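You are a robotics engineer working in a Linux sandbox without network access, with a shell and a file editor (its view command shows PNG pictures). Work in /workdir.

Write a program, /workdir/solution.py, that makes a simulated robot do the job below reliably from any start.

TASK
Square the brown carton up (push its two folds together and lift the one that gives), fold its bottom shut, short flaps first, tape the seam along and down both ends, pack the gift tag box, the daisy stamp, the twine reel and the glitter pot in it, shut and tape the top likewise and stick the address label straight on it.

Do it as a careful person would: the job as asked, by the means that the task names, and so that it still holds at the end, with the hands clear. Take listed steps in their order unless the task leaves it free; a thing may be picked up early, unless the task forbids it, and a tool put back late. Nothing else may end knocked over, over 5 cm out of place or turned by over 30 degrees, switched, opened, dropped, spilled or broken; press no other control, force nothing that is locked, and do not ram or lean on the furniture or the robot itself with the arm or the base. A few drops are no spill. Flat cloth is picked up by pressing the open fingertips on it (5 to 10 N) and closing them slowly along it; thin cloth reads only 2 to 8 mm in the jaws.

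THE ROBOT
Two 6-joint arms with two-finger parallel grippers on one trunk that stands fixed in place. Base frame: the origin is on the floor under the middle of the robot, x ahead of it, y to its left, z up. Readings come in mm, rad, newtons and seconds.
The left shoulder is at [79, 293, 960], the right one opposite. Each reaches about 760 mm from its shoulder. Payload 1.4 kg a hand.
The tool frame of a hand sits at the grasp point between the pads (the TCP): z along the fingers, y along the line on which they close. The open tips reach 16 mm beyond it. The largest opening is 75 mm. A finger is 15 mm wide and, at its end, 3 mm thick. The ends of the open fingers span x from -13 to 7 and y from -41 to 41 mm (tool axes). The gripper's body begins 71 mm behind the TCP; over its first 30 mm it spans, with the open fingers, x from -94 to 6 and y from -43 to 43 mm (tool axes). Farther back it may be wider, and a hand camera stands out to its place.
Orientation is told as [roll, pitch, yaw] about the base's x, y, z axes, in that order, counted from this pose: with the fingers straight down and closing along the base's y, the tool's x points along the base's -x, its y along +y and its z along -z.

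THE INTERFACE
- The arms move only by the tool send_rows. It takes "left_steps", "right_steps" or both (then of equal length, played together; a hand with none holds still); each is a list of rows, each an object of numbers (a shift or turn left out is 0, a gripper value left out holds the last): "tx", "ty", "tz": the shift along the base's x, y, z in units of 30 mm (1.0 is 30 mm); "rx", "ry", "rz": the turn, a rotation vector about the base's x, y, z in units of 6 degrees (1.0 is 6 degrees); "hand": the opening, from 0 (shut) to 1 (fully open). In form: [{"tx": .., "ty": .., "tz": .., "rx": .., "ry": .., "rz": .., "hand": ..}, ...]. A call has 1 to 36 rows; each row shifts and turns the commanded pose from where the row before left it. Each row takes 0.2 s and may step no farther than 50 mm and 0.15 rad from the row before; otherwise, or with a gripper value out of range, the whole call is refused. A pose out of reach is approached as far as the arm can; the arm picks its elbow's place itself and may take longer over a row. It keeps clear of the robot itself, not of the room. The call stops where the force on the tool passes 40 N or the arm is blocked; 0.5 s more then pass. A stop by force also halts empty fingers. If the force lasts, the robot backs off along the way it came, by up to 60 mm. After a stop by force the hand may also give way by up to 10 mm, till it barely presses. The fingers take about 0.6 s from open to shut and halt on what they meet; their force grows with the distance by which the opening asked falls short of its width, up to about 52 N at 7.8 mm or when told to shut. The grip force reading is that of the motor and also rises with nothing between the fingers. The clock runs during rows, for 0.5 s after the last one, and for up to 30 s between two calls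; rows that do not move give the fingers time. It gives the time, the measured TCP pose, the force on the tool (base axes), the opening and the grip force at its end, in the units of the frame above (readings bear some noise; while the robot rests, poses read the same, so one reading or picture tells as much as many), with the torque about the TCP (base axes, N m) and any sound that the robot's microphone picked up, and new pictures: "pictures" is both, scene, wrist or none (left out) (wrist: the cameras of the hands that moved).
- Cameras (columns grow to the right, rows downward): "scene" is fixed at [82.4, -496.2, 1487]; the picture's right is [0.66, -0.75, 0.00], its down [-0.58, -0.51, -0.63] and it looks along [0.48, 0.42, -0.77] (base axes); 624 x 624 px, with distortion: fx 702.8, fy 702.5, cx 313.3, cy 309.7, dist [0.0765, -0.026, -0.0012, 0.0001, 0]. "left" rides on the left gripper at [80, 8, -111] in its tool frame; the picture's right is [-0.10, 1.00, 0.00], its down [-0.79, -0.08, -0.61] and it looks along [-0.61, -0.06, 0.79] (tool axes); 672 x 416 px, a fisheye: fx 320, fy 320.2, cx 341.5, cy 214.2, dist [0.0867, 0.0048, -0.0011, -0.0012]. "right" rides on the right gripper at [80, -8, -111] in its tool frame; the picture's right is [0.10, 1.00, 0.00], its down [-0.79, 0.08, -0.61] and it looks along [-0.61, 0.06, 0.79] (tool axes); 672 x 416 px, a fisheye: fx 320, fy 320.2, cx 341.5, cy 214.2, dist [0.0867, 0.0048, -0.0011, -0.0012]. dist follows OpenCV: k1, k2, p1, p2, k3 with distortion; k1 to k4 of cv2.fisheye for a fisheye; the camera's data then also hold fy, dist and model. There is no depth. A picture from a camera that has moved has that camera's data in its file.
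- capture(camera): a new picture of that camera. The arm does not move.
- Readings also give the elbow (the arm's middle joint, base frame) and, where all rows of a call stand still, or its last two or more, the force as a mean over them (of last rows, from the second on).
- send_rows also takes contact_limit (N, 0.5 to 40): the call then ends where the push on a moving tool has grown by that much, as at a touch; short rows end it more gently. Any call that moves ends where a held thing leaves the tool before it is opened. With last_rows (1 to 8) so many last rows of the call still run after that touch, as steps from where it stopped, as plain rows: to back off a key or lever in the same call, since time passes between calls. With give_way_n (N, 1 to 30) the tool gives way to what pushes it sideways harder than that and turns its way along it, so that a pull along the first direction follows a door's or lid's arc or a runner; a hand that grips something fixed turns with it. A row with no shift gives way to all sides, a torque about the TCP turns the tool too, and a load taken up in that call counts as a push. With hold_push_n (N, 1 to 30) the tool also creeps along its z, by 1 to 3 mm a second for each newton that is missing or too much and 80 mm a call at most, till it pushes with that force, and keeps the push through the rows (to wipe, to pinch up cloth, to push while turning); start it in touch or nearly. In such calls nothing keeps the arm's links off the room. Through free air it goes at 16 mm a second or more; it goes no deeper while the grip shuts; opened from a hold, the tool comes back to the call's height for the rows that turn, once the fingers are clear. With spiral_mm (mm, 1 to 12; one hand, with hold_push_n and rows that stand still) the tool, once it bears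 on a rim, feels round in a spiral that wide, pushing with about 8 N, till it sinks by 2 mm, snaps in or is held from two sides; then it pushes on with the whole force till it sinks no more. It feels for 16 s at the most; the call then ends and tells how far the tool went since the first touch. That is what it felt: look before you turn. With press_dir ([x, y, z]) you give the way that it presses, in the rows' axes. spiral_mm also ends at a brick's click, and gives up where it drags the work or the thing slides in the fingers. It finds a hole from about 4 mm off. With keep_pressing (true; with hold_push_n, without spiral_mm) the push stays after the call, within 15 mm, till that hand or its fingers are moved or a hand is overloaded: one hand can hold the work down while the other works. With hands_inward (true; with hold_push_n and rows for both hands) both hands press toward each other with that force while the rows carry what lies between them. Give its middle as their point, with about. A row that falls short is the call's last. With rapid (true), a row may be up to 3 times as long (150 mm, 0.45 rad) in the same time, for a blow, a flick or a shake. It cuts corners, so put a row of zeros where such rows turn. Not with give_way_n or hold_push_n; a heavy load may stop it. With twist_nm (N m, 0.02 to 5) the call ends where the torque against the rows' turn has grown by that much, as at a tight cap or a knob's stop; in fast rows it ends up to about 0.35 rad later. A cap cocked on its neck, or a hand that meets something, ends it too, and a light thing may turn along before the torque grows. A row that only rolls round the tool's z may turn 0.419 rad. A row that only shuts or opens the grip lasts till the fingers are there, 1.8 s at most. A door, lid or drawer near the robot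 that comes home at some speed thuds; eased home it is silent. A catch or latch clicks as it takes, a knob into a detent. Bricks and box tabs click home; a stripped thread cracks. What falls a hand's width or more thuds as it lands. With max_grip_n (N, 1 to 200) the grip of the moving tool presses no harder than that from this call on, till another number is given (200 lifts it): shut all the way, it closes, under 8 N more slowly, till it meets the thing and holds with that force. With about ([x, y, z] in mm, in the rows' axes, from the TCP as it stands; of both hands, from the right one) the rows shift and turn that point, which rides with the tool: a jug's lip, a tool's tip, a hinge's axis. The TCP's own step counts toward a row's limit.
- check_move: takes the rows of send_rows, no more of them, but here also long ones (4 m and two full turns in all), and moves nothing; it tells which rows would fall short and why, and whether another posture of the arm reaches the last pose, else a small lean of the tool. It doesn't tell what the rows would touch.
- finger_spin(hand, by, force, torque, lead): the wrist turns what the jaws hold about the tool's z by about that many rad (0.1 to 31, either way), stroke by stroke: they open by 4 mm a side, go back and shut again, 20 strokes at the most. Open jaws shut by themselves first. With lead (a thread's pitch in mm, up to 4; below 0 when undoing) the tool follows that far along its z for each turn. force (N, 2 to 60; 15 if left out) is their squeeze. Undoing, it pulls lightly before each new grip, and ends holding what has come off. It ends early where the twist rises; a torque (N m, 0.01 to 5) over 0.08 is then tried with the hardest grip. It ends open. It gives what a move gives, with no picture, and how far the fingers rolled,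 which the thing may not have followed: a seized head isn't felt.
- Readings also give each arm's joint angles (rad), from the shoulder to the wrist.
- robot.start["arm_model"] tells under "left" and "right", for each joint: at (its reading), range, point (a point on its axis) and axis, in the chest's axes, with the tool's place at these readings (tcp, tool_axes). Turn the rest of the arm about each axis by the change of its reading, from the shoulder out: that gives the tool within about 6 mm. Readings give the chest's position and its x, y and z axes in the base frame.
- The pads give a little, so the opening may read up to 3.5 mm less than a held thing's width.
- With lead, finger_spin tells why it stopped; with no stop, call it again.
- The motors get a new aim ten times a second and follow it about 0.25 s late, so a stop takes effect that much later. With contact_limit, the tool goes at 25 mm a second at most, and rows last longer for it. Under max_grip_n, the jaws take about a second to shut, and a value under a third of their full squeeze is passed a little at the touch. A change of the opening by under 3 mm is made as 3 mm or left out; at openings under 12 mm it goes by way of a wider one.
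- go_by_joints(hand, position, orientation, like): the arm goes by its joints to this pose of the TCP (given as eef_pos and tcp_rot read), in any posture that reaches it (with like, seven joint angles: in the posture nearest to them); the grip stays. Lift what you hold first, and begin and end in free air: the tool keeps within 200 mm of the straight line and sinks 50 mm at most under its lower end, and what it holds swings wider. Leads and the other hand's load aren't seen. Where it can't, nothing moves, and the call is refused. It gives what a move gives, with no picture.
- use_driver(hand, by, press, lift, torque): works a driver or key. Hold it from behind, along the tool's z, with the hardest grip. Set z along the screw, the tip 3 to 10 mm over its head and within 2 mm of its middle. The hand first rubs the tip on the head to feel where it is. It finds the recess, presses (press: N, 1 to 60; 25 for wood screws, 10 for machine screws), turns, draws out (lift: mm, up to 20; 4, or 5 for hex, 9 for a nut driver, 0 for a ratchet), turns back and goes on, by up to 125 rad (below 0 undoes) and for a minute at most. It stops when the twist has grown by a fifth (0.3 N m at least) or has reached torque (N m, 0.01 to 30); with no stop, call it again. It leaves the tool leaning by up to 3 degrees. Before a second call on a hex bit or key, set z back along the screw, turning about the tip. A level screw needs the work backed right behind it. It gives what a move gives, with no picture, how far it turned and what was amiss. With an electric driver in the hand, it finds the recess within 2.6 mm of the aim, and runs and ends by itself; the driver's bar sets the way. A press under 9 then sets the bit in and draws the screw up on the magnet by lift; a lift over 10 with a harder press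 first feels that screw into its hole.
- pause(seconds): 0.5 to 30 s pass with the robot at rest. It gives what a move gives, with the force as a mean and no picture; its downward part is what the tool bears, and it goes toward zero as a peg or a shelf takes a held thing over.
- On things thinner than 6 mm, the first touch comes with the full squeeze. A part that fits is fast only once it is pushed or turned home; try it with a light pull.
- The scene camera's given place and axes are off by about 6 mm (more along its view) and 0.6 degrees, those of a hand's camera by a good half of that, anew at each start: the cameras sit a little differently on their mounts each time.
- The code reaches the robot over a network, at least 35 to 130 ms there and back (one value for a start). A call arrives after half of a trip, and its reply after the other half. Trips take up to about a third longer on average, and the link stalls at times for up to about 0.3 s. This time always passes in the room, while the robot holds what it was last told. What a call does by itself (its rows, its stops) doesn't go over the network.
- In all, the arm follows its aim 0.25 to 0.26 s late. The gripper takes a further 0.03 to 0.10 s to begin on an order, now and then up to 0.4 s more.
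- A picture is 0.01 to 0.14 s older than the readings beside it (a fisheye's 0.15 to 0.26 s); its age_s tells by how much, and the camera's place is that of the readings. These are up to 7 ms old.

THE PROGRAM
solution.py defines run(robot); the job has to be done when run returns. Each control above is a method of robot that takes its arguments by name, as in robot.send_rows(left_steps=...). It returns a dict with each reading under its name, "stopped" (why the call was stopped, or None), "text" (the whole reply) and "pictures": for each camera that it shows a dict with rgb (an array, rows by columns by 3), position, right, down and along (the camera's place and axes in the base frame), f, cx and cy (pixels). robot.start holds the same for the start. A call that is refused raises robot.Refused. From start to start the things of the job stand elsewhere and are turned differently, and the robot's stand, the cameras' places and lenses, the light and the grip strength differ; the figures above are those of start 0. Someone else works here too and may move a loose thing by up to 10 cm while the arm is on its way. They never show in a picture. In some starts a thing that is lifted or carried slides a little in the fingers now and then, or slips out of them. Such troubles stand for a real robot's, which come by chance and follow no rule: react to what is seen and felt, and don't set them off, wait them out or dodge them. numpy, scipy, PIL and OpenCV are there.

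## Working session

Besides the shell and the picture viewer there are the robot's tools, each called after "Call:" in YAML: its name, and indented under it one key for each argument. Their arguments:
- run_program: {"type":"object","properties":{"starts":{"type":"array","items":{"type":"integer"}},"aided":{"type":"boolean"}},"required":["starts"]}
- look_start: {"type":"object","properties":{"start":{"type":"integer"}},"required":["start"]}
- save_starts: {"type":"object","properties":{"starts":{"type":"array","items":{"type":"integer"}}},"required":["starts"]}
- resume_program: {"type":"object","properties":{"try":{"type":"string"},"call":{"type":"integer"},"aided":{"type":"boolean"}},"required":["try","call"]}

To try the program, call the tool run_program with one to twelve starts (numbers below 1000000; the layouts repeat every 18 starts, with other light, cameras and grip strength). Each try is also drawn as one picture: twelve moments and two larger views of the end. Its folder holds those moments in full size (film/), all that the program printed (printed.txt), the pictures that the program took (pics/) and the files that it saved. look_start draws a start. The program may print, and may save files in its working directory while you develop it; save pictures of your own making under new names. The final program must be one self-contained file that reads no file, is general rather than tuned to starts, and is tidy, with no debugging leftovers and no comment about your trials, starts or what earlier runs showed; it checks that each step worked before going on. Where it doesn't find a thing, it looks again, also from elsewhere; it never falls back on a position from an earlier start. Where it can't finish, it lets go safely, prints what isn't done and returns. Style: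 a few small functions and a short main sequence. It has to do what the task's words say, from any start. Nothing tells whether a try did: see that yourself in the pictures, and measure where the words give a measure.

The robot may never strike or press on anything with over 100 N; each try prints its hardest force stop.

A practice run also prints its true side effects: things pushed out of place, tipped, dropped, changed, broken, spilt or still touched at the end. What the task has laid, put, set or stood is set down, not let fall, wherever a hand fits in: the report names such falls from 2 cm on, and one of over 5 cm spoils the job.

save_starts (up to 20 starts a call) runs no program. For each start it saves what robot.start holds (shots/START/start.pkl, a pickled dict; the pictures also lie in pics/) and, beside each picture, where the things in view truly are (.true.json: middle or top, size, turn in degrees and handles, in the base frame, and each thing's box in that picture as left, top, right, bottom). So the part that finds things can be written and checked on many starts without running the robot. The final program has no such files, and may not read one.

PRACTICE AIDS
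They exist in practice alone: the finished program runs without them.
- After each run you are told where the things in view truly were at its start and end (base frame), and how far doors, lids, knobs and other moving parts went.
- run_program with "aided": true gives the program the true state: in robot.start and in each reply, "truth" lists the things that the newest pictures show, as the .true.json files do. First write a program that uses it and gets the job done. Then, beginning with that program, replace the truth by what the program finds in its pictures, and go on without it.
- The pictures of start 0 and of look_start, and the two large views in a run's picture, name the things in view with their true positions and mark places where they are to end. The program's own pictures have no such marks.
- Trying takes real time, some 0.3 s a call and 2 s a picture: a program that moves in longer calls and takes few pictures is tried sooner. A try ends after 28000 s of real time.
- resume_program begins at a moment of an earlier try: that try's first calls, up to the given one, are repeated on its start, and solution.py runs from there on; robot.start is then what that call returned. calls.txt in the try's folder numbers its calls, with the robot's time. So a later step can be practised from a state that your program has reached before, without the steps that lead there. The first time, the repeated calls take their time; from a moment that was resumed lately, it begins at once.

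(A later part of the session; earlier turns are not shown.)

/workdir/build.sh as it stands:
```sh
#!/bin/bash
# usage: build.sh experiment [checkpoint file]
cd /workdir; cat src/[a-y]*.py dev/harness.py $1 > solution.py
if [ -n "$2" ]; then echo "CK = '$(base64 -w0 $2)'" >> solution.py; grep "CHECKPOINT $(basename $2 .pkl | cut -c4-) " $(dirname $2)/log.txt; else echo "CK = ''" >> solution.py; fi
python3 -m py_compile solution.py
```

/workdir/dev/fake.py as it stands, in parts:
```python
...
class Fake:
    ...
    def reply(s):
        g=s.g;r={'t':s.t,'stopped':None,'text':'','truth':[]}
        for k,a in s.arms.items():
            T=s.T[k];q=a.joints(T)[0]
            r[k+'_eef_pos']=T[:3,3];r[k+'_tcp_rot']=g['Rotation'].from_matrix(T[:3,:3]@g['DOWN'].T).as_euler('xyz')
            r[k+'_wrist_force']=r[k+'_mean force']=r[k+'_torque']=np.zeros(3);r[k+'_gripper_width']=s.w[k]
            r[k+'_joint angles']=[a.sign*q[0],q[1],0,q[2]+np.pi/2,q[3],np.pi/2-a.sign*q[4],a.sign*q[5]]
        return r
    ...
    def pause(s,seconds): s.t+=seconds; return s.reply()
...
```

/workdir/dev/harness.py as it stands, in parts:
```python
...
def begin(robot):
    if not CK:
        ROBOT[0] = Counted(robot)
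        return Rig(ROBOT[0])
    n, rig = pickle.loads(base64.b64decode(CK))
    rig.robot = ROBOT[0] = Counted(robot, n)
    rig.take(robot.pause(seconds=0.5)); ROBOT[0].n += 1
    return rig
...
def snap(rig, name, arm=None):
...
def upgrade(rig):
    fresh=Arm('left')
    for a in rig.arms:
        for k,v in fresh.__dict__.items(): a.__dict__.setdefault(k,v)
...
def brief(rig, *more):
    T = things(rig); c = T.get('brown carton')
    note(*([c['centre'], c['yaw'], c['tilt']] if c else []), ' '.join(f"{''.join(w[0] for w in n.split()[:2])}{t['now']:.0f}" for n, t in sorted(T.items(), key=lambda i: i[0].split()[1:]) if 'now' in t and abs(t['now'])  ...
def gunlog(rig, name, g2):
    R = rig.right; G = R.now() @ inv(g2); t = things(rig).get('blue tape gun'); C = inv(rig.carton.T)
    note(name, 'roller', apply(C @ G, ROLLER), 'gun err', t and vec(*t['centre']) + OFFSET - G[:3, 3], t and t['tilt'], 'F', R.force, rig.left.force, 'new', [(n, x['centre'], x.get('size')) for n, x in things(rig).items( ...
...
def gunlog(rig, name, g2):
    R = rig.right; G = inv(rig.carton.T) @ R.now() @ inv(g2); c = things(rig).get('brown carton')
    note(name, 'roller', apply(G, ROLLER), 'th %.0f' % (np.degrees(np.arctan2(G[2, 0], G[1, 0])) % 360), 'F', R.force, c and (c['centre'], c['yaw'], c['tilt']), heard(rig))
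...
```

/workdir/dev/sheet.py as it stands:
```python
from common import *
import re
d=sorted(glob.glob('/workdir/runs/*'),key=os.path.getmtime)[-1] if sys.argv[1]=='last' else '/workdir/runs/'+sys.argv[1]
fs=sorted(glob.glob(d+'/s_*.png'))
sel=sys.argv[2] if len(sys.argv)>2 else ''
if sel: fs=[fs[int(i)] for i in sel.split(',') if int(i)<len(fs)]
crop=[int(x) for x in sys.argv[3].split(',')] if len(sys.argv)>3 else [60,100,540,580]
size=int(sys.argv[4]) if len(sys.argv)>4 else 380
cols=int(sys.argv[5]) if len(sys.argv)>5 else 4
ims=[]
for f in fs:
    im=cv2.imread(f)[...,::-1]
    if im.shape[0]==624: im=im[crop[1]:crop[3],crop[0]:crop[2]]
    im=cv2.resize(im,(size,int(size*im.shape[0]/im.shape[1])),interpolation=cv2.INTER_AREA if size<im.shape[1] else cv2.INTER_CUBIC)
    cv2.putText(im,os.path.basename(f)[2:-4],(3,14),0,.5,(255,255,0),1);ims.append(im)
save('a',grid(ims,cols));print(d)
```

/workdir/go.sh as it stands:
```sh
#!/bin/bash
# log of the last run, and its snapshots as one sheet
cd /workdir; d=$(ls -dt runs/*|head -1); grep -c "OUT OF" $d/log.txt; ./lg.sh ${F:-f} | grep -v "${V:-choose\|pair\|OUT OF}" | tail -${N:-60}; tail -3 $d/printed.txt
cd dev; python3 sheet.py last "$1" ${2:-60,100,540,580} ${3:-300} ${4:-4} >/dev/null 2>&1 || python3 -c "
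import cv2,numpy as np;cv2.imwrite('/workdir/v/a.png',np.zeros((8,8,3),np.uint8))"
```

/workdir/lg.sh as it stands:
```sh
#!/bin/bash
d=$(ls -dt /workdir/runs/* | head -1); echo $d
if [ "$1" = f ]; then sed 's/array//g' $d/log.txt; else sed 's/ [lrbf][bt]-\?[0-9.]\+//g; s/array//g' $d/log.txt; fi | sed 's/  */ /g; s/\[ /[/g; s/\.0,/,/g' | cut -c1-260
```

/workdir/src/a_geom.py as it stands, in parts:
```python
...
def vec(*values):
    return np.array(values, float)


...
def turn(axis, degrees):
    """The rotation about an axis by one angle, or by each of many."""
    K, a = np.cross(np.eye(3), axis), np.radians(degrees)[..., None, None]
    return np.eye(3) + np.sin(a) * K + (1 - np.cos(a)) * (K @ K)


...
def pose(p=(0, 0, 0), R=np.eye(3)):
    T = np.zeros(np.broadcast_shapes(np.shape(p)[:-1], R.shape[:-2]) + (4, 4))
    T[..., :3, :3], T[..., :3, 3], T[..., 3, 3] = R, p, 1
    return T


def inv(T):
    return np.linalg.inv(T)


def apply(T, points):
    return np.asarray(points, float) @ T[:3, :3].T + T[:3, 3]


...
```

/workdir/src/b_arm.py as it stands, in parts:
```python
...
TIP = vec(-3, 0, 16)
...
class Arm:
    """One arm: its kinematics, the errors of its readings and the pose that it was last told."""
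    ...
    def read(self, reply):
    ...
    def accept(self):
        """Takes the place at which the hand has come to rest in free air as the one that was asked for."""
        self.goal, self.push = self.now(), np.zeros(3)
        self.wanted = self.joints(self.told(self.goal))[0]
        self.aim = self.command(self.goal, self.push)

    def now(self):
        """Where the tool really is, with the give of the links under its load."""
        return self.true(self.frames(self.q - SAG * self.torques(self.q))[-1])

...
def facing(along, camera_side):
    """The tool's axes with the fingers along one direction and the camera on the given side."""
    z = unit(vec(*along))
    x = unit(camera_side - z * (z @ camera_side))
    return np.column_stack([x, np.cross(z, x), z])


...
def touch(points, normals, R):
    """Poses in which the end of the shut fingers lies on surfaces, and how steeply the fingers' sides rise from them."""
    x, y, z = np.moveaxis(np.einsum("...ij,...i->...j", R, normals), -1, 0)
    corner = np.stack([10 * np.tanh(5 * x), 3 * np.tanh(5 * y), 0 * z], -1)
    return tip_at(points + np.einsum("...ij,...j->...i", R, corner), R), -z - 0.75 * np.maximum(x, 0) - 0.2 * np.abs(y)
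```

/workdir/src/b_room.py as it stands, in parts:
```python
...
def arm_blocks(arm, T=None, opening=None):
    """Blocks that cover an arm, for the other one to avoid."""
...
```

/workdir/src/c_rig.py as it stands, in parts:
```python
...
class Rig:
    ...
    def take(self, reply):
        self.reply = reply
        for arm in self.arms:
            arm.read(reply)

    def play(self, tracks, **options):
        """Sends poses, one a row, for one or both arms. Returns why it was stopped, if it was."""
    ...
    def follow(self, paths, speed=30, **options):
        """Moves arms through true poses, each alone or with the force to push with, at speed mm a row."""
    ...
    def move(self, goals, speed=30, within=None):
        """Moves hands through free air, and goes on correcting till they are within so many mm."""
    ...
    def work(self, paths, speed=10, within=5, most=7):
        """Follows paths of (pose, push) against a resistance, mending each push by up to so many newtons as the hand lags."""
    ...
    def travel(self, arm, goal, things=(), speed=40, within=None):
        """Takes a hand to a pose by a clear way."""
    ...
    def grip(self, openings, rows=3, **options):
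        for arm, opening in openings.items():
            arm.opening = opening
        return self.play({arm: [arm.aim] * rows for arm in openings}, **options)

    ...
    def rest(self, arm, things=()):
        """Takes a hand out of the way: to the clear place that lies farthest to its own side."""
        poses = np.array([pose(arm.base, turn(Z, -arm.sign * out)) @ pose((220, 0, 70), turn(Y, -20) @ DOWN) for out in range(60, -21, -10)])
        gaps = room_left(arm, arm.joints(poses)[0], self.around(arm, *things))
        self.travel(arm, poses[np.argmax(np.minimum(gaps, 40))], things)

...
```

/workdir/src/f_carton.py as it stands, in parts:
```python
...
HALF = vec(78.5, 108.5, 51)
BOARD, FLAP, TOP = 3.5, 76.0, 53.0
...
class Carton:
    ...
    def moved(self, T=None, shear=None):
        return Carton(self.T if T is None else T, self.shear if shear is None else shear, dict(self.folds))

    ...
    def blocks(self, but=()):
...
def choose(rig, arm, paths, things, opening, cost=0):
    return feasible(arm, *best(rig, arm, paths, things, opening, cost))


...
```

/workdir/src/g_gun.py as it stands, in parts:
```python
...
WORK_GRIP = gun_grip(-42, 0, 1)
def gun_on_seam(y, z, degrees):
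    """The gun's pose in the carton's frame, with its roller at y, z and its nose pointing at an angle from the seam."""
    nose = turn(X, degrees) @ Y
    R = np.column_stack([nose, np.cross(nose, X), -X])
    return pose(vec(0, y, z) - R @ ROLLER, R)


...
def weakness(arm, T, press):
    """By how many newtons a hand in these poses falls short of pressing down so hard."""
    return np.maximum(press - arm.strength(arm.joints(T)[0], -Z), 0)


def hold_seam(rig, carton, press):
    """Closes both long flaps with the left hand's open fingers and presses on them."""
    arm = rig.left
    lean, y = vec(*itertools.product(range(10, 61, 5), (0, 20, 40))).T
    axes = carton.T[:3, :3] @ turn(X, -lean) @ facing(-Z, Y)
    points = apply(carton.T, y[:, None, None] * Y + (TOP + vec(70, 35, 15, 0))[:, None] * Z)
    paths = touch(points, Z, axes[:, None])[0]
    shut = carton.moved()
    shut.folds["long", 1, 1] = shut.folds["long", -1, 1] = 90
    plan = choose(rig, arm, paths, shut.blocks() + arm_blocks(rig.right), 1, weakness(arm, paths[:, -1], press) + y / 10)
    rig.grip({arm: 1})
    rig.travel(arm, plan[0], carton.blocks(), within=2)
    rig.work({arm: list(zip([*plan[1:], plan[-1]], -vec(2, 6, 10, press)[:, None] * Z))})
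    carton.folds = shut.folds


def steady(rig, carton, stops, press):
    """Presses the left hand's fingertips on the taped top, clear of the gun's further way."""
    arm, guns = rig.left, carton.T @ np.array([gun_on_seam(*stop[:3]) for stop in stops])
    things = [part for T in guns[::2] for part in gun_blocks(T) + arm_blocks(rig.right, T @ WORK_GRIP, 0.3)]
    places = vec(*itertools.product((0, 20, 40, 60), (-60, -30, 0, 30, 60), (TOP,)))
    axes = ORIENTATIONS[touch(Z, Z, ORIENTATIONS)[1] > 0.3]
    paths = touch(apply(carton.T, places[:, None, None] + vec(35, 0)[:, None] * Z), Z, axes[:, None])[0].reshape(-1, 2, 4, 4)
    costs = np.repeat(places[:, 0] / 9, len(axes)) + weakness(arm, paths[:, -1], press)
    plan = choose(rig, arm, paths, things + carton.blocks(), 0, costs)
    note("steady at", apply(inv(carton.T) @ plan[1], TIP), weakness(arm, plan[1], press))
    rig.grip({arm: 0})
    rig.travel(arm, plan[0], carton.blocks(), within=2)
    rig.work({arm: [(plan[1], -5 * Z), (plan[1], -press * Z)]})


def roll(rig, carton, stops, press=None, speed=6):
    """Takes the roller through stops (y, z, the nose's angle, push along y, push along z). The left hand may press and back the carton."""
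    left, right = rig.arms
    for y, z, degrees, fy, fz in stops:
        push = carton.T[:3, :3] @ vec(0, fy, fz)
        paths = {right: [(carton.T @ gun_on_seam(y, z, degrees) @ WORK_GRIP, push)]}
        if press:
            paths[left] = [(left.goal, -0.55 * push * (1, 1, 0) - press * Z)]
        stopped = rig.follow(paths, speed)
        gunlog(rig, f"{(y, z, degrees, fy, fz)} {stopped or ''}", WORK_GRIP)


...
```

```bash
cd /workdir && V=zzz N=45 ./go.sh "" 100,40,560,500 330 3
```

```text
0
/workdir/runs/066_start16
[250] CHECKPOINT tape t 0
[252] choose left 16 of 33 mark 6.3 cost 13.6 along [56.9 -51.3 -64.3] cam [-47.8 43. -76.6]
[256] [406, -185, 866.0] -42.0 90 fb52 bb51 lb89 rb89 lw87 l [1. 0.5 2.4] [0. 0. -2.]
[257] [406, -185, 866.0] -42.0 90 bb66 fb67 lb89 rb89 lw87 l [0.8 1.3 -2.3] [-0. 0.2 -5.8]
[260] [406, -185, 866.0] -42.0 90 bb76 fb77 lb89 rb89 lw87 l [-2. 3.2 -9.6] [0.3 0. -8.1]
[263] [406, -185, 866.0] -42.0 90 bb76 fb77 lb89 rb89 lw87 l [-2. 3.2 -9.6] [0.3 -0. -8.1]
[264] locate [450.9 -132.4 866. ] h 48.0 shear -2.6 moved 1.0 0.0 tilt 90
[267] (np.float64(-120.5), 5, 268, 0, 0) roller [1.7 -124. 8.8] th 267 F [5.5 0.2 -4.1] ([406, -185, 866.0], -42, 90) 
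[268] (np.float64(-120.5), 5, 268, 8, 0) roller [-8.8 -65.7 -2.6] th 277 F [10.5 -2.9 -4.3] ([363, -150, 866.0], -40, 90) rip
[269] (np.float64(-120.5), 35, 264, 8, 0) roller [-11.7 -65.5 21.4] th 273 F [2.4 -2.8 -7.5] ([363, -150, 866.0], -40, 90) 
[270] (np.float64(-120.5), 45, 262, 1.5, 0) roller [-5.5 -95.2 34.3] th 266 F [6.5 -1.6 -3.9] ([363, -150, 866.0], -40, 90) 
[271] (np.float64(-120.5), 58, 260, 1, 0) roller [-2.8 -106.6 51.9] th 263 F [0.2 -0.5 -6.1] ([363, -150, 866.0], -40, 90) 
[272] (np.float64(-112.5), 66, 258, 0, 0) roller [-0.2 -114.3 68.8] th 258 F [3.8 -1.1 -3.7] ([363, -150, 866.0], -40, 90) 
[273] (-98, 65, 256, 0, -3) roller [-8.6 -88.9 45.3] th 259 F [4.2 -1.2 -4.8] ([363, -150, 866.0], -40, 90) 
[274] (-95, 65, 256, 0, -11) roller [-37.9 -60.2 8.1] th 265 F [-1.9 -0.1 -3.6] ([363, -150, 866.0], -40, 90) 
[275] corner ([363, -150, 866.0], -40, 90) rb89 bb78 fb79 lb89 rt1 bt1 ft0 lt-0 rw87 bw93 lw87 | L [458.2 -140.2 935.4] [-0.7 1.4 10.2] R [516.4 -173.8 1057.4] [-1.9 -0.1 -3.6]
[278] (-40, 65, 244, 0, -11) roller [-46.6 -8.1 -0.7] th 253 F [5.2 -0.2 -2.9] ([287, -124, 870.0], -49, 90) 
[279] (85, 65, 232, 0, -11) roller [-41.6 64.5 27.5] th 230 F [6.8 -4.5 0.1] ([254, -104, 882.0], -25, 87) snap
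[280] along ([254, -104, 882.0], -25, 87) rb88 bb45 fb45 lb88 rt1 bt1 ft0 lt1 rw92 bw88 lw92 | L [289.2 298.3 1016.8] [1.7 -0.5 2.3] R [343.4 -18.7 1052.3] [6.8 -4.5 0.1]
[280] choose left 236 of 30780 mark 5.0 cost 12.6 along [-6.3 -76.3 -64.3] cam [-72.6 47.7 -49.5]
[280] steady at [39. 52.2 59.6] 8.157652500151581
[285] [254, -104, 882.0] -25.0 87 rb89 bb45 fb45 lb89 lw92 l [0.5 -1.2 17.4] [0.4 0.3 0.6]
[288] [254, -103, 881.0] -25.0 87 rb89 bb45 fb45 lb89 lw92 l [19. -40.1 88.3] [0.5 -0.3 -16.3]
[289] steady ([254, -103, 881.0], -25, 87) rb89 bb45 fb45 lb89 rt1 bt1 ft0 lt1 rw92 bw88 lw92 | L [419.2 -28.4 837.4] [3.6 -0.9 1.2] R [342. -17.8 1051.1] [6.3 -2.3 -1.8]
[290] (97, 65, 230, 0, -9) roller [-36.2 70.9 34.6] th 227 F [8.4 -2.8 1.6] ([255, -98, 884.0], -22, 87) 
[291] (102, 65, 229, 0, -2) roller [-15.4 88.7 51.6] th 227 F [2.3 -1.6 -6.3] ([259, -87, 887.0], -15, 88) 
[292] (np.float64(114.5), 62, 228, -0.5, -1) roller [-7.5 98.7 62.3] th 225 F [1.9 -3.1 -2.1] ([259, -81, 891.0], -12, 90) 
[293] (np.float64(120.5), 51, 226, -2, 0) roller [-4.9 99.3 67.3] th 223 F [2.7 -0.5 -0.4] ([261, -82, 885.0], -13, 89) 
[294] (np.float64(120.5), 39, 225, -8, 0) roller [-28.4 60.8 65.6] th 216 F [-0.4 2.2 -0.5] ([261, -95, 871.0], -19, 85) 
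[295] (np.float64(120.5), 5, 224, -8, 0) roller [-25.9 52.5 49.5] th 214 F [1. -3.2 2.4] ([261, -93, 868.0], -19, 85) 
[296] down ([261, -93, 868.0], -19, 85) bb53 rb88 fb29 lb88 rt1 bt1 ft0 lt1 rw91 bw89 lw91 | L [407.9 -24.5 835.7] [0.3 -1. -0.9] R [324.6 2.4 1047.6] [1. -3.2 2.4]
[297] (np.float64(120.5), 5, 240, -6, 0) roller [-14.8 65.6 23.1] th 232 F [1.2 3.4 -5.9] ([261, -93, 867.0], -18, 85) 
[298] (np.float64(120.5), 5, 255, -4, 0) roller [-2.2 79.2 15.9] th 249 F [-0.6 -0.6 -5.9] ([263, -92, 867.0], -17, 85) 
[299] (np.float64(150.5), 15, 255, 0, 0) roller [16.6 119.9 48.4] th 250 F [4.9 0.2 -5.4] ([263, -63, 889.0], -1, 94) 
[300] cut ([263, -63, 889.0], -1, 94) rb88 fb36 bb46 lb88 rt1 ft0 bt1 rw91 bw89 | L [414.8 -27.4 835.9] [-0.7 0.8 1.2] R [352.3 -12.8 1102.3] [4.9 0.2 -5.4]
[311] taped ([290, -90, 866.0], -4, 85) bb46 lb87 rb88 fb36 bt1 lt1 rt1 bw91 lw89 rw89 | L [284.7 338.7 1016.5] [1.8 0.9 0. ] R [173.9 -502.8 1020.4] [2.9 -0.8 2.1]
[312] locate [273.9 -168.4 866. ] h 86.0 shear -1.3 moved 180.6 38.0 tilt 85
[312] CHECKPOINT tip t 522.1
```

View /workdir/v/a.png

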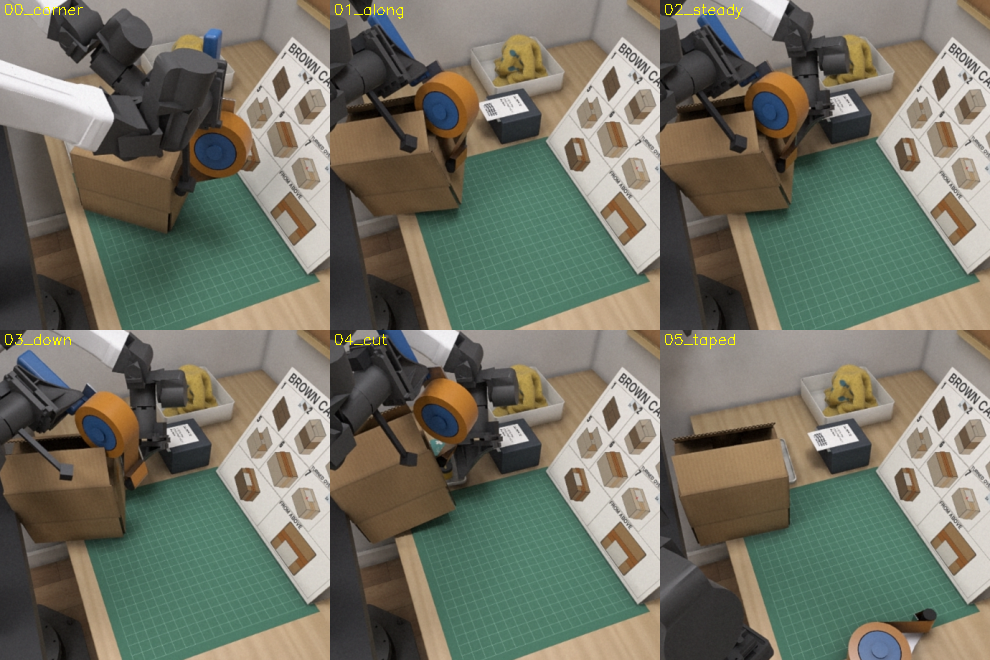

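```bash
cd /workdir && cat > dev/e8.py <<'EOF'
STOP=''
def run(robot):
    rig=begin(robot); upgrade(rig); L,R=rig.arms; c=rig.carton
    def show(tag,s=None):
        brief(rig,tag,'tip',apply(inv(c.T)@L.now(),TIP),'along',L.now()[:3,2]*100,'F',L.force,[l[:150] for l in rig.reply['text'].split('\n') if not any(l.startswith(w) for w in ('t:','left','right','chest','taken'))])
    hold_seam(rig,c,22); show('held')
    T=L.goal
    for k in range(2):
        rig.play({L:[L.aim]*10},hold_push_n=20,press_dir=[0,0,-1],keep_pressing=True); show('hold_push')
    rig.move({R:pose(20*Z)@R.goal}); show('right moved')
    rig.take(rig.robot.pause(seconds=3)); show('pause')
    rig.play({L:[L.aim]*3}); show('left still rows')
    L.push=np.zeros(3); L.accept(); L.aim=L.reading
    rig.move({L:pose(80*Z)@T}); rig.move({L:pose(70*Z)@T},within=2); show('up')
    c.folds['long',1,1]=c.folds['long',-1,1]=50
    hold_seam(rig,c,22); show('held')
    Arm.strength=lambda self,q,way: 99
    rig.follow({L:[(L.goal,-20*Z)]},hold_push_n=20,press_dir=[0,0,-1],keep_pressing=True); show('own+hold_push')
    rig.move({R:pose(20*Z)@R.goal}); show('right moved')
    rig.take(rig.robot.pause(seconds=3)); show('pause')
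    rig.play({L:[L.aim]*3}); show('left still rows')
    snap(rig,'end')
EOF
./build.sh dev/e8.py runs/065_start16/ck_tape.pkl
```

```text
[249] CHECKPOINT tape t 401.4
```

Call:
resume_program:
  try: "runs/065_start16"
  call: 249
  aided: true

```text
start 16: the program ran to its end; ended at 460 s after 37 calls; force stops 0; side effects: carton back bottom is still touched; carton front bottom is still touched; order gun is still touched; picture: runs/067_start16/film.png
truly, at the start (base frame, mm): brown carton middle [425.0, -140.0, 742.0], turned -90.0 degrees; gift tag box middle [422.0, 160.0, 758.0], turned -90.0 degrees; brown carton inside top [380.0, -140.0, 818.0], turned -90.0 degrees; daisy stamp middle [338.0, 83.0, 756.0], turned -90.0 degrees; twine reel middle [338.0, 167.0, 761.0], turned -90.0 degrees; glitter pot middle [422.0, 75.0, 761.0], turned -90.0 degrees; address label middle [579.0, 105.0, 815.0], turned -90.0 degrees; brown carton left bottom flap middle [340.0, -110.0, 748.0], turned to 0.0 degrees (shut 90.0, open 0.0); brown carton front bottom flap middle [336.0, -140.0, 742.0], turned to 0.0 degrees (shut 90.0, open 0.0); picking tray middle [380.0, 125.0, 746.0], turned -90.0 degrees; brown carton left wall middle [425.0, -110.0, 748.0], turned to 2.0 degrees (shut 90.0, open 0.0); brown carton back bottom flap middle [336.0, -290.0, 751.0], turned to 0.0 degrees (shut 90.0, open 0.0); brown carton left top flap middle [510.0, -110.0, 748.0], turned to 0.0 degrees (shut 90.0, open 0.0); brown carton back wall middle [425.0, -290.0, 751.0], turned to 178.0 degrees (shut 90.0, open 0.0); brown carton front top flap middle [514.0, -140.0, 742.0], turned to 0.0 degrees (shut 90.0, open 0.0); brown carton right bottom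 flap middle [340.0, -320.0, 744.0], turned to -0.0 degrees (shut 90.0, open 0.0)
truly, at the end (base frame, mm): brown carton middle [385.0, -162.0, 866.0], turned -43.0 degrees; gift tag box middle [422.0, 161.0, 758.0], turned -90.0 degrees; brown carton inside top [438.0, -107.0, 911.0], turned -43.0 degrees; daisy stamp middle [338.0, 84.0, 756.0], turned -90.0 degrees; twine reel middle [338.0, 168.0, 761.0], turned -90.0 degrees; glitter pot middle [422.0, 76.0, 761.0], turned -90.0 degrees; address label middle [579.0, 105.0, 815.0], turned -90.0 degrees; brown carton right bottom flap middle [491.0, -155.0, 914.0], turned to 89.2 degrees (shut 90.0, open 0.0); brown carton front bottom flap middle [411.0, -135.0, 926.0], turned to 77.0 degrees (shut 90.0, open 0.0); brown carton back bottom flap middle [469.0, -81.0, 928.0], turned to 74.2 degrees (shut 90.0, open 0.0); blue tape gun middle [416.0, -483.0, 828.0], turned 45.0 degrees; brown carton right wall middle [518.0, -181.0, 866.0], turned to 88.2 degrees (shut 90.0, open 0.0); brown carton left bottom flap middle [389.0, -62.0, 914.0], turned to 89.3 degrees (shut 90.0, open 0.0); brown carton back wall middle [494.0, -54.0, 866.0], turned to 91.8 degrees (shut 90.0, open 0.0); brown carton left wall middle [362.0, -35.0, 866.0], turned to 88.2 degrees (shut 90.0, open 0.0); brown carton right top flap middle [517.0, -181.0, 782.0], turned to 0.7 degrees (shut 90.0, open 0.0)
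truly, parts that move: brown carton left bottom flap turns from 90 (shut) to 0 (open) degrees: 0 at the start, 0 to 89.4 on the way, 89.3 at the end; brown carton front bottom flap turns from 90 (shut) to 0 (open) degrees: 0 at the start, 0 to 78.2 on the way, 77 at the end; brown carton left wall turns from 90 (shut) to 0 (open) degrees: 2 at the start, 2 to 88.3 on the way, 88.2 at the end; brown carton back bottom flap turns from 90 (shut) to 0 (open) degrees: 0 at the start, 0 to 79.6 on the way, 74.2 at the end; brown carton left top flap turns from 90 (shut) to 0 (open) degrees: 0 at the start, 0 to 0 on the way, 0 at the end; brown carton back wall turns from 90 (shut) to 0 (open) degrees: 178 at the start, 91.7 to 178 on the way, 91.8 at the end; brown carton front top flap turns from 90 (shut) to 0 (open) degrees: 0 at the start, 0 to 0.5 on the way, 0.5 at the end; brown carton right bottom flap turns from 90 (shut) to 0 (open) degrees: -0 at the start, -0 to 89.4 on the way, 89.2 at the end
```

```bash
cd /workdir && sed -i 's/cut -c1-260/cut -c1-420/' lg.sh; V=zzz N=45 ./go.sh "" 100,40,560,500 330 3
```

```text
0
/workdir/runs/067_start16
[250] choose left 16 of 33 mark 6.3 cost 13.6 along [56.9 -51.3 -64.3] cam [-47.8 43. -76.6]
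[254] [406, -184, 866.0] -42.0 90 fb52 bb51 lb89 rb89 lw87 l [1.2 -0.4 3.5] [0. 0. -2.]
[255] [406, -185, 866.0] -42.0 90 fb67 bb66 lb89 rb89 lw87 l [0.9 1.3 -1.4] [-0. 0.1 -5.7]
[258] [406, -185, 866.0] -42.0 90 fb77 bb77 rb89 lb89 lw87 l [-1.8 4.6 -9.6] [0.2 0.3 -7.9]
[261] [406, -185, 866.0] -42.0 90 fb77 bb77 rb89 lb89 lw87 l [-1.9 4.5 -9.6] [0.1 0.3 -7.9]
[261] [406, -185, 866.0] -42.0 90 fb77 bb77 rb89 lb89 lw87 held tip [-2. -10.9 70.3] along [58.4 -52.4 -62. ] F [0.2 1.2 10.8] []
[262] [408, -187, 866.0] -41.0 90 rb89 fb60 bb67 lb89 lw88 hold_push tip [-5.3 -45.2 80.5] along [65.3 -59.6 -46.8] F [-1.5 0. 0.8] ['stops so far: 1', 'stopped in row 10 (left hand): the arm was blocked (hand on something outside); the commanded pose is now the measured one']
[263] [411, -190, 866.0] -41.0 90 rb89 fb59 bb67 lb89 lw87 hold_push tip [-5.5 -50. 75.9] along [66.9 -61.1 -42.4] F [-1.4 3.4 16.6] ['stops so far: 1']
[264] [411, -191, 866.0] -41.0 90 rb89 fb59 bb67 lb89 lw87 right moved tip [-5.5 -49.8 75.1] along [66.9 -61.2 -42.3] F [-3. 2.6 18. ] ['stops so far: 1']
[265] [411, -191, 866.0] -41.0 90 rb89 fb58 bb66 lb89 lw87 pause tip [-6.8 -49.9 75.8] along [67. -61.5 -41.6] F [-4.2 4.6 19.8] ['stops so far: 1']
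[266] [411, -191, 866.0] -41.0 90 rb89 fb58 bb66 lb89 lw87 left still rows tip [-5.5 -50. 75.8] along [67.1 -61.4 -41.6] F [-2.6 3. 20.1] ['stops so far: 1']
[271] [384, -160, 866.0] -43.0 90 fb47 bb48 rb89 lb89 lw87 up tip [-1. -5.4 130. ] along [56.7 -51.1 -64.6] F [-0.4 -0.4 -1.4] ['stops so far: 1']
[271] choose left 16 of 33 mark 6.3 cost 13.6 along [56.9 -51.3 -64.3] cam [-47.8 43. -76.6]
[274] [384, -161, 866.0] -43.0 90 fb48 bb52 rb89 lb89 lw87 l [3.4 -2.6 1.6] [0. 0. -2.]
[275] [384, -161, 866.0] -43.0 90 fb65 bb68 rb89 lb89 lw87 l [3.4 -0.5 -2.9] [0.6 -0.5 -6.2]
[278] [384, -161, 866.0] -43.0 90 rb89 fb78 bb80 lb89 lw87 l [-1.9 3.2 -9.5] [1.5 -1.2 -9.4]
[281] [384, -161, 866.0] -43.0 90 rb89 fb78 bb80 lb89 lw87 l [-1.3 3.3 -8.8] [0.8 -0.6 -8.7]
[281] [384, -161, 866.0] -43.0 90 rb89 fb78 bb80 lb89 lw87 held tip [-1.6 -9.6 69.5] along [58.3 -52.5 -62. ] F [-0.9 0.6 9.5] ['stops so far: 1']
[282] [386, -163, 866.0] -43.0 90 rb89 fb78 bb75 lb89 lw88 own+hold_push tip [-2.3 -18.7 70.9] along [60.5 -54.5 -58. ] F [-1.5 0.5 1.6] ['stops so far: 2', 'stopped in row 4 (left hand): the arm was blocked (hand on something outside); the commanded pose is now the measured one']
[283] [386, -163, 866.0] -43.0 90 rb89 fb77 bb74 lb89 lw88 right moved tip [-3.3 -17.6 70.9] along [60.2 -54.3 -58.6] F [-1.1 1.8 1.2] ['stops so far: 2']
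[284] [386, -162, 866.0] -43.0 90 rb89 fb77 bb74 lb89 lw88 pause tip [-3.3 -17.7 71.4] along [60.2 -54.3 -58.6] F [-1.2 1.1 1.8] ['stops so far: 2']
[285] [385, -162, 866.0] -43.0 90 rb89 fb77 bb74 lb89 lw88 left still rows tip [-3.3 -17.4 71. ] along [60.1 -54.2 -58.7] F [-2.1 1.7 1.9] ['stops so far: 2']
[286] end ([385, -162, 866.0], -43, 90) rb89 fb77 bb74 lb89 rt1 rw88 bw92 lw88 | L [461.6 -145.4 937. ] [-2.1 1.7 1.9] R [387.7 -524. 805.5] [0.1 -0.5 -4.7]
```

```bash
cd /workdir && python3 - <<'EOF'
p='src/g_gun.py';s=open(p).read()
a=s.index('def hold_seam');b=s.index('def steady(')
s=s[:a]+'''def back_wall(rig, carton):
    """Sets the left hand's open fingertips against the left end."""
    arm, leans = rig.left, np.arange(50, 96, 5.0)
    axes = carton.T[:3, :3] @ np.concatenate([turn(X, -leans) @ facing(-Z, side * Y) for side in (1, -1)])
    paths = touch(apply(carton.T, [(0, HALF[1] + out, TOP - 22) for out in (25, 1)]), carton.T[:3, 1], axes[:, None])[0]
    plan = choose(rig, arm, paths, carton.blocks() + arm_blocks(rig.right), 1, np.tile(np.abs(leans - 80) / 4, 2))
    rig.grip({arm: 1})
    rig.travel(arm, plan[0], carton.blocks(), within=3)
    rig.move({arm: plan[1]}, speed=10, within=2)


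def hold_seam(rig, carton):
    """Closes both long flaps with the left hand's fingers, drawing them together toward the seam."""
    arm = rig.left
    lean, y = vec(*itertools.product(range(10, 61, 5), (50, 75))).T
    axes = carton.T[:3, :3] @ turn(X, -lean) @ facing(-Z, Y)
    paths = touch(apply(carton.T, y[:, None, None] * Y + (TOP + vec(72, 35, 15, 0))[:, None] * Z), Z, axes[:, None])[0]
    shut = carton.moved()
    shut.folds["long", 1, 1] = shut.folds["long", -1, 1] = 90
    plan = choose(rig, arm, paths, shut.blocks() + arm_blocks(rig.right), 1, weakness(arm, paths[:, -1], 14) + y / 25)
    rig.travel(arm, plan[0], carton.blocks(), within=2)
    for T, press, opening in zip([*plan[1:], plan[-1]], (2, 5, 7, 11), (1, 0.7, 0.4, 0.3)):
        arm.opening = opening
        rig.work({arm: [(T, -press * Z)]}, most=3)
    carton.folds = shut.folds


'''+s[b:]
a=s.index('def roll(')
s=s[:a]+'''def roll(rig, carton, stops, backing=0.0, press=0.0, speed=6):
    """Takes the roller through stops (y, z, the nose's angle, push along y, push along z). The left hand may back the carton and press on it."""
    left, right = rig.arms
    for y, z, degrees, fy, fz in stops:
        push = carton.T[:3, :3] @ vec(0, fy, fz)
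        paths = {right: [(carton.T @ gun_on_seam(y, z, degrees) @ WORK_GRIP, push)]}
        if backing:
            paths[left] = [(left.goal, -backing * push * (1, 1, 0) - press * Z)]
        stopped = rig.follow(paths, speed)
        gunlog(rig, f"{vec(y, z, degrees, fy, fz)} {stopped or ''}", WORK_GRIP)


def tape(rig, carton):
    """Runs the gun up the right end, along the seam and down the left end, and cuts the tape there."""
    left, right = rig.arms
    end, top, low = HALF[1] + 12, TOP + 12, TOP - 48
    rig.travel(right, carton.T @ gun_on_seam(-end - 45, low, 268) @ WORK_GRIP, carton.blocks(), speed=25)
    back_wall(rig, carton)
    rig.move({right: carton.T @ gun_on_seam(-end - 10, low, 268) @ WORK_GRIP}, speed=10, within=2)
    roll(rig, carton, [(-end, low, 268, 0, 0), (-end, low, 268, 7, 0), (-end, TOP - 18, 264, 7, 0), (-end, TOP - 14, 264, 0, 0)], 1)
    snap(rig, "wall")
    rig.move({left: pose(25 * carton.T[:3, 1]) @ left.goal}, speed=15)
    locate(rig, carton)
    hold_seam(rig, carton)
    roll(rig, carton, [(-end, TOP + 5, 260, 0.5, 0), (-end + 8, top + 1, 258, 0, 0), (-98, top, 256, 0, -3), (-95, top, 256, 0, -11)])
    snap(rig, "corner")
    rig.follow({left: [left.goal, pose(50 * Z) @ left.goal]}, speed=15)
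    rig.rest(left, carton.blocks())
    roll(rig, carton, [(-40, top, 244, 0, -11), (85, top, 232, 0, -11)], speed=10)
    snap(rig, "along")
    stops = [(85, top, 232, 0, -11), (97, top, 230, 0, -9), (102, top, 229, 0, -2), (end - 6, top - 3, 228, -0.5, -1), (end, TOP - 2, 226, -2, 0),
             (end, TOP - 14, 225, -6, 0), (end, low, 224, -6, 0), (end, low, 240, -5, 0), (end, low, 255, -3, 0), (end + 30, low + 10, 255, 0, 0)]
    steady(rig, carton, stops, 25)
    snap(rig, "steady")
    roll(rig, carton, stops[1:7], 0.5, 25)
    snap(rig, "down")
    roll(rig, carton, stops[7:], 0.5, 25)
    snap(rig, "cut")
    rig.follow({left: [left.goal, pose(40 * Z) @ left.goal]}, speed=15)
    rig.rest(left, carton.blocks())
'''
open(p,'w').write(s)
EOF
./build.sh dev/e7.py runs/065_start16/ck_tape.pkl
```

```text
[249] CHECKPOINT tape t 401.4
```

Call:
resume_program:
  try: "runs/065_start16"
  call: 249
  aided: true

```text
start 16: the program ran to its end; ended at 520 s after 65 calls; force stops 0; side effects: none; picture: runs/068_start16/film.png
truly, at the start (base frame, mm): brown carton middle [425.0, -140.0, 742.0], turned -90.0 degrees; gift tag box middle [422.0, 160.0, 758.0], turned -90.0 degrees; brown carton inside top [380.0, -140.0, 818.0], turned -90.0 degrees; daisy stamp middle [338.0, 83.0, 756.0], turned -90.0 degrees; twine reel middle [338.0, 167.0, 761.0], turned -90.0 degrees; glitter pot middle [422.0, 75.0, 761.0], turned -90.0 degrees; address label middle [579.0, 105.0, 815.0], turned -90.0 degrees; brown carton left bottom flap middle [340.0, -110.0, 748.0], turned to 0.0 degrees (shut 90.0, open 0.0); brown carton front bottom flap middle [336.0, -140.0, 742.0], turned to 0.0 degrees (shut 90.0, open 0.0); picking tray middle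 [380.0, 125.0, 746.0], turned -90.0 degrees; brown carton left wall middle [425.0, -110.0, 748.0], turned to 2.0 degrees (shut 90.0, open 0.0); brown carton back bottom flap middle [336.0, -290.0, 751.0], turned to 0.0 degrees (shut 90.0, open 0.0); brown carton left top flap middle [510.0, -110.0, 748.0], turned to 0.0 degrees (shut 90.0, open 0.0); brown carton back wall middle [425.0, -290.0, 751.0], turned to 178.0 degrees (shut 90.0, open 0.0); brown carton front top flap middle [514.0, -140.0, 742.0], turned to 0.0 degrees (shut 90.0, open 0.0); brown carton right bottom flap middle [340.0, -320.0, 744.0], turned to -0.0 degrees (shut 90.0, open 0.0)
truly, at the end (base frame, mm): brown carton middle [410.0, -188.0, 866.0], turned -40.0 degrees; gift tag box middle [422.0, 161.0, 758.0], turned -90.0 degrees; brown carton inside top [459.0, -129.0, 911.0], turned -40.0 degrees; daisy stamp middle [338.0, 84.0, 756.0], turned -90.0 degrees; twine reel middle [338.0, 168.0, 761.0], turned -90.0 degrees; glitter pot middle [422.0, 76.0, 761.0], turned -90.0 degrees; address label middle [579.0, 105.0, 815.0], turned -90.0 degrees; picking tray middle [380.0, 126.0, 746.0], turned -90.0 degrees; blue tape gun middle [422.0, -482.0, 769.0], turned 45.0 degrees; brown carton front bottom flap middle [434.0, -158.0, 917.0], turned to 90.2 degrees (shut 90.0, open 0.0); brown carton left wall middle [380.0, -62.0, 866.0], turned to 87.4 degrees (shut 90.0, open 0.0)
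truly, parts that move: brown carton left bottom flap turns from 90 (shut) to 0 (open) degrees: 0 at the start, 0 to 90.1 on the way, 90.1 at the end; brown carton front bottom flap turns from 90 (shut) to 0 (open) degrees: 0 at the start, 0 to 90.3 on the way, 90.2 at the end; brown carton left wall turns from 90 (shut) to 0 (open) degrees: 2 at the start, 2 to 87.6 on the way, 87.4 at the end; brown carton back bottom flap turns from 90 (shut) to 0 (open) degrees: 0 at the start, 0 to 90.3 on the way, 90.3 at the end; brown carton left top flap turns from 90 (shut) to 0 (open) degrees: 0 at the start, -0.6 to 0 on the way, -0.5 at the end; brown carton back wall turns from 90 (shut) to 0 (open) degrees: 178 at the start, 92.5 to 178 on the way, 92.6 at the end; brown carton front top flap turns from 90 (shut) to 0 (open) degrees: 0 at the start, 0 to 1.1 on the way, 0.9 at the end; brown carton right bottom flap turns from 90 (shut) to 0 (open) degrees: -0 at the start, -0 to 90 on the way, 90 at the end
```

```bash
cd /workdir && V=zzz N=45 ./go.sh "" 100,40,560,500 260 4
```

```text
0
/workdir/runs/068_start16
[250] CHECKPOINT tape t 0
[252] choose left 8 of 20 mark 4.9 cost 0.0 along [73.2 -65.9 -17.4] cam [-12.9 11.6 -98.5]
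[260] [-120.5 5. 268. 0. 0. ] roller [3.6 -122.1 9.8] th 268 F [5.8 -2.2 -4.3] ([409, -187, 866.0], -41, 90) 
[261] [-120.5 5. 268. 7. 0. ] roller [2. -121.3 8.9] th 268 F [9.9 -5.8 -3.8] ([410, -187, 866.0], -40, 90) rip
[262] [-120.5 35. 264. 7. 0. ] roller [-1.3 -121.9 32.5] th 264 F [8.9 -6.7 -5.6] ([411, -187, 869.0], -40, 90) 
[263] [-120.5 39. 264. 0. 0. ] roller [0. -125.3 39. ] th 263 F [3.5 -0.7 -6.1] ([411, -187, 866.0], -40, 90) rip
[264] wall ([411, -187, 866.0], -40, 90) lb89 fb46 bb46 lt-1 ft0 bt1 lw87 bw93 | L [368.3 -57.4 890. ] [-1.8 0.7 1.3] R [566.2 -205.8 1094.5] [3.5 -0.7 -6.1]
[266] locate [454. -132.5 866. ] h 50.0 shear -2.6 moved 3.3 2.0 tilt 90
[266] choose left 13 of 22 mark 6.2 cost 3.2 along [43.9 -36.9 -81.9] cam [-62.8 52.7 -57.4]
[268] [411, -187, 866.0] -40.0 90 lb89 fb49 bb52 rb89 lw87 l [2.1 -1.2 2.1] [0. 0. -2.]
[269] [410, -188, 866.0] -40.0 90 lb89 fb69 bb71 rb89 lw87 l [0.7 0.2 -4. ] [0. 0. -5.]
[271] [409, -187, 866.0] -40.0 90 lb90 fb90 bb90 rb90 lw87 l [1.8 -0.4 0.5] [0.6 -0.4 -7.9]
[272] [409, -187, 866.0] -40.0 90 lb90 fb90 bb90 rb90 lw87 l [1.5 -0.2 -0.2] [0. 0. -11.]
[273] [-120.5 58. 260. 0.5 0. ] roller [-0.2 -114.8 56. ] th 261 F [-0.5 -1.7 -6.3] ([409, -187, 866.0], -40, 90) 
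[274] [-112.5 66. 258. 0. 0. ] roller [2.5 -113.8 70.7] th 258 F [5.4 -1.2 -3.2] ([409, -187, 866.0], -40, 90) 
[275] [-98. 65. 256. 0. -3.] roller [-2.6 -95.1 59.9] th 257 F [2.6 -0.9 -3.4] ([410, -187, 866.0], -40, 90) rip
[276] [-95. 65. 256. 0. -11.] roller [-2. -95.3 61.6] th 257 F [4.2 -0.8 5.6] ([410, -187, 866.0], -40, 90) 
[277] corner ([410, -187, 866.0], -40, 90) lb90 fb90 bb90 rb90 lt-1 ft1 lw87 bw93 | L [401.2 -89.3 924.9] [-1.1 0.2 12.5] R [531.5 -169.5 1116.7] [4.2 -0.8 5.6]
[280] [-40. 65. 244. 0. -11.] roller [-3.9 -40.5 63. ] th 244 F [3.9 -0.9 4. ] ([410, -187, 866.0], -40, 90) rip, rip
[281] [85. 65. 232. 0. -11.] roller [-6.3 83. 64. ] th 232 F [2.4 -2. 3.7] ([409, -187, 866.0], -40, 90) rip, rip, rip
[282] along ([409, -187, 866.0], -40, 90) lb90 fb90 bb90 rb90 lt-0 lw87 bw93 rw87 | L [285.3 338.8 1017.5] [2.2 -0.1 1.2] R [333.5 -6. 1096.2] [2.4 -2. 3.7]
[282] choose left 260 of 30780 mark 4.3 cost 12.0 along [-0. -64.3 -76.6] cam [-96.6 19.8 -16.6]
[282] steady at [41. 53.3 56. ] 7.516956424189122
[287] [408, -189, 866.0] -40.0 90 lb90 bb90 fb90 rb90 lw87 l [6.5 -3.9 2.1] [1.4 -1.5 -5.3]
[290] [408, -189, 866.0] -40.0 90 lb90 bb90 fb90 rb90 lw87 l [6. -3.1 -0.2] [2.6 -2.5 -19.1]
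[291] steady ([408, -189, 866.0], -40, 90) lb90 bb90 fb90 rb90 lt-0 bt-0 lw87 bw93 | L [433.5 -63.7 922.2] [-3.2 3.4 18.2] R [332.5 -5.7 1096. ] [3. 0.4 3.3]
[292] [97. 65. 230. 0. -9.] roller [-6.3 91.5 63.9] th 229 F [0.6 -2.8 4.9] ([408, -189, 866.0], -40, 90) rip
[293] [102. 65. 229. 0. -2.] roller [-4.6 102.6 60.8] th 229 F [0.5 -0.8 -3.4] ([408, -189, 866.0], -40, 90) 
[294] [114.5 62. 228. -0.5 -1. ] roller [-6. 110.5 60.1] th 227 F [0.4 -0.3 -1.9] ([408, -189, 866.0], -40, 90) 
[295] [120.5 51. 226. -2. 0. ] roller [-4.1 103. 62.2] th 223 F [1.3 -0.1 -1.5] ([408, -189, 866.0], -40, 90) 
[296] [120.5 39. 225. -6. 0. ] roller [-21.6 74.7 60.3] th 218 F [-0.3 -1.3 -1. ] ([408, -189, 866.0], -40, 90) 
[297] [120.5 5. 224. -6. 0. ] roller [-8.1 65.4 60.8] th 214 F [0.6 -0.9 3.6] ([408, -189, 866.0], -40, 90) rip
[298] down ([408, -189, 866.0], -40, 90) lb90 bb90 fb90 rb90 lt-0 bt-0 lw87 bw93 | L [432.4 -63.1 920.9] [1. -0.7 15.8] R [314.2 10.5 1060.5] [0.6 -0.9 3.6]
[299] [120.5 5. 240. -5. 0. ] roller [7.1 64.4 59.8] th 230 F [-2.2 -0.2 -2.3] ([408, -189, 866.0], -40, 90) 
[300] [120.5 5. 255. -3. 0. ] roller [19.8 65.5 59.6] th 245 F [-4.3 -1.7 0. ] ([410, -186, 866.0], -40, 90) 
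[301] [150.5 15. 255. 0. 0. ] roller [5.9 146.4 29.3] th 254 F [3.8 1. -3.7] ([410, -187, 866.0], -40, 90) 
[302] cut ([410, -187, 866.0], -40, 90) lb90 bb90 fb90 rb90 lt-0 bt1 lw87 bw93 | L [434.2 -62. 921.4] [-1.3 1. 16.1] R [339.6 -6.5 1084.3] [3.8 1. -3.7]
[313] taped ([410, -188, 866.0], -40, 90) fb90 lw87 | L [281.9 339.4 1015.5] [1.1 -0.8 1.6] R [175.9 -500.4 1021.8] [2. -1.9 1.7]
[314] locate [453. -133.5 866. ] h 50.0 shear -2.6 moved 1.4 0.0 tilt 90
[314] CHECKPOINT tip t 520.1
```

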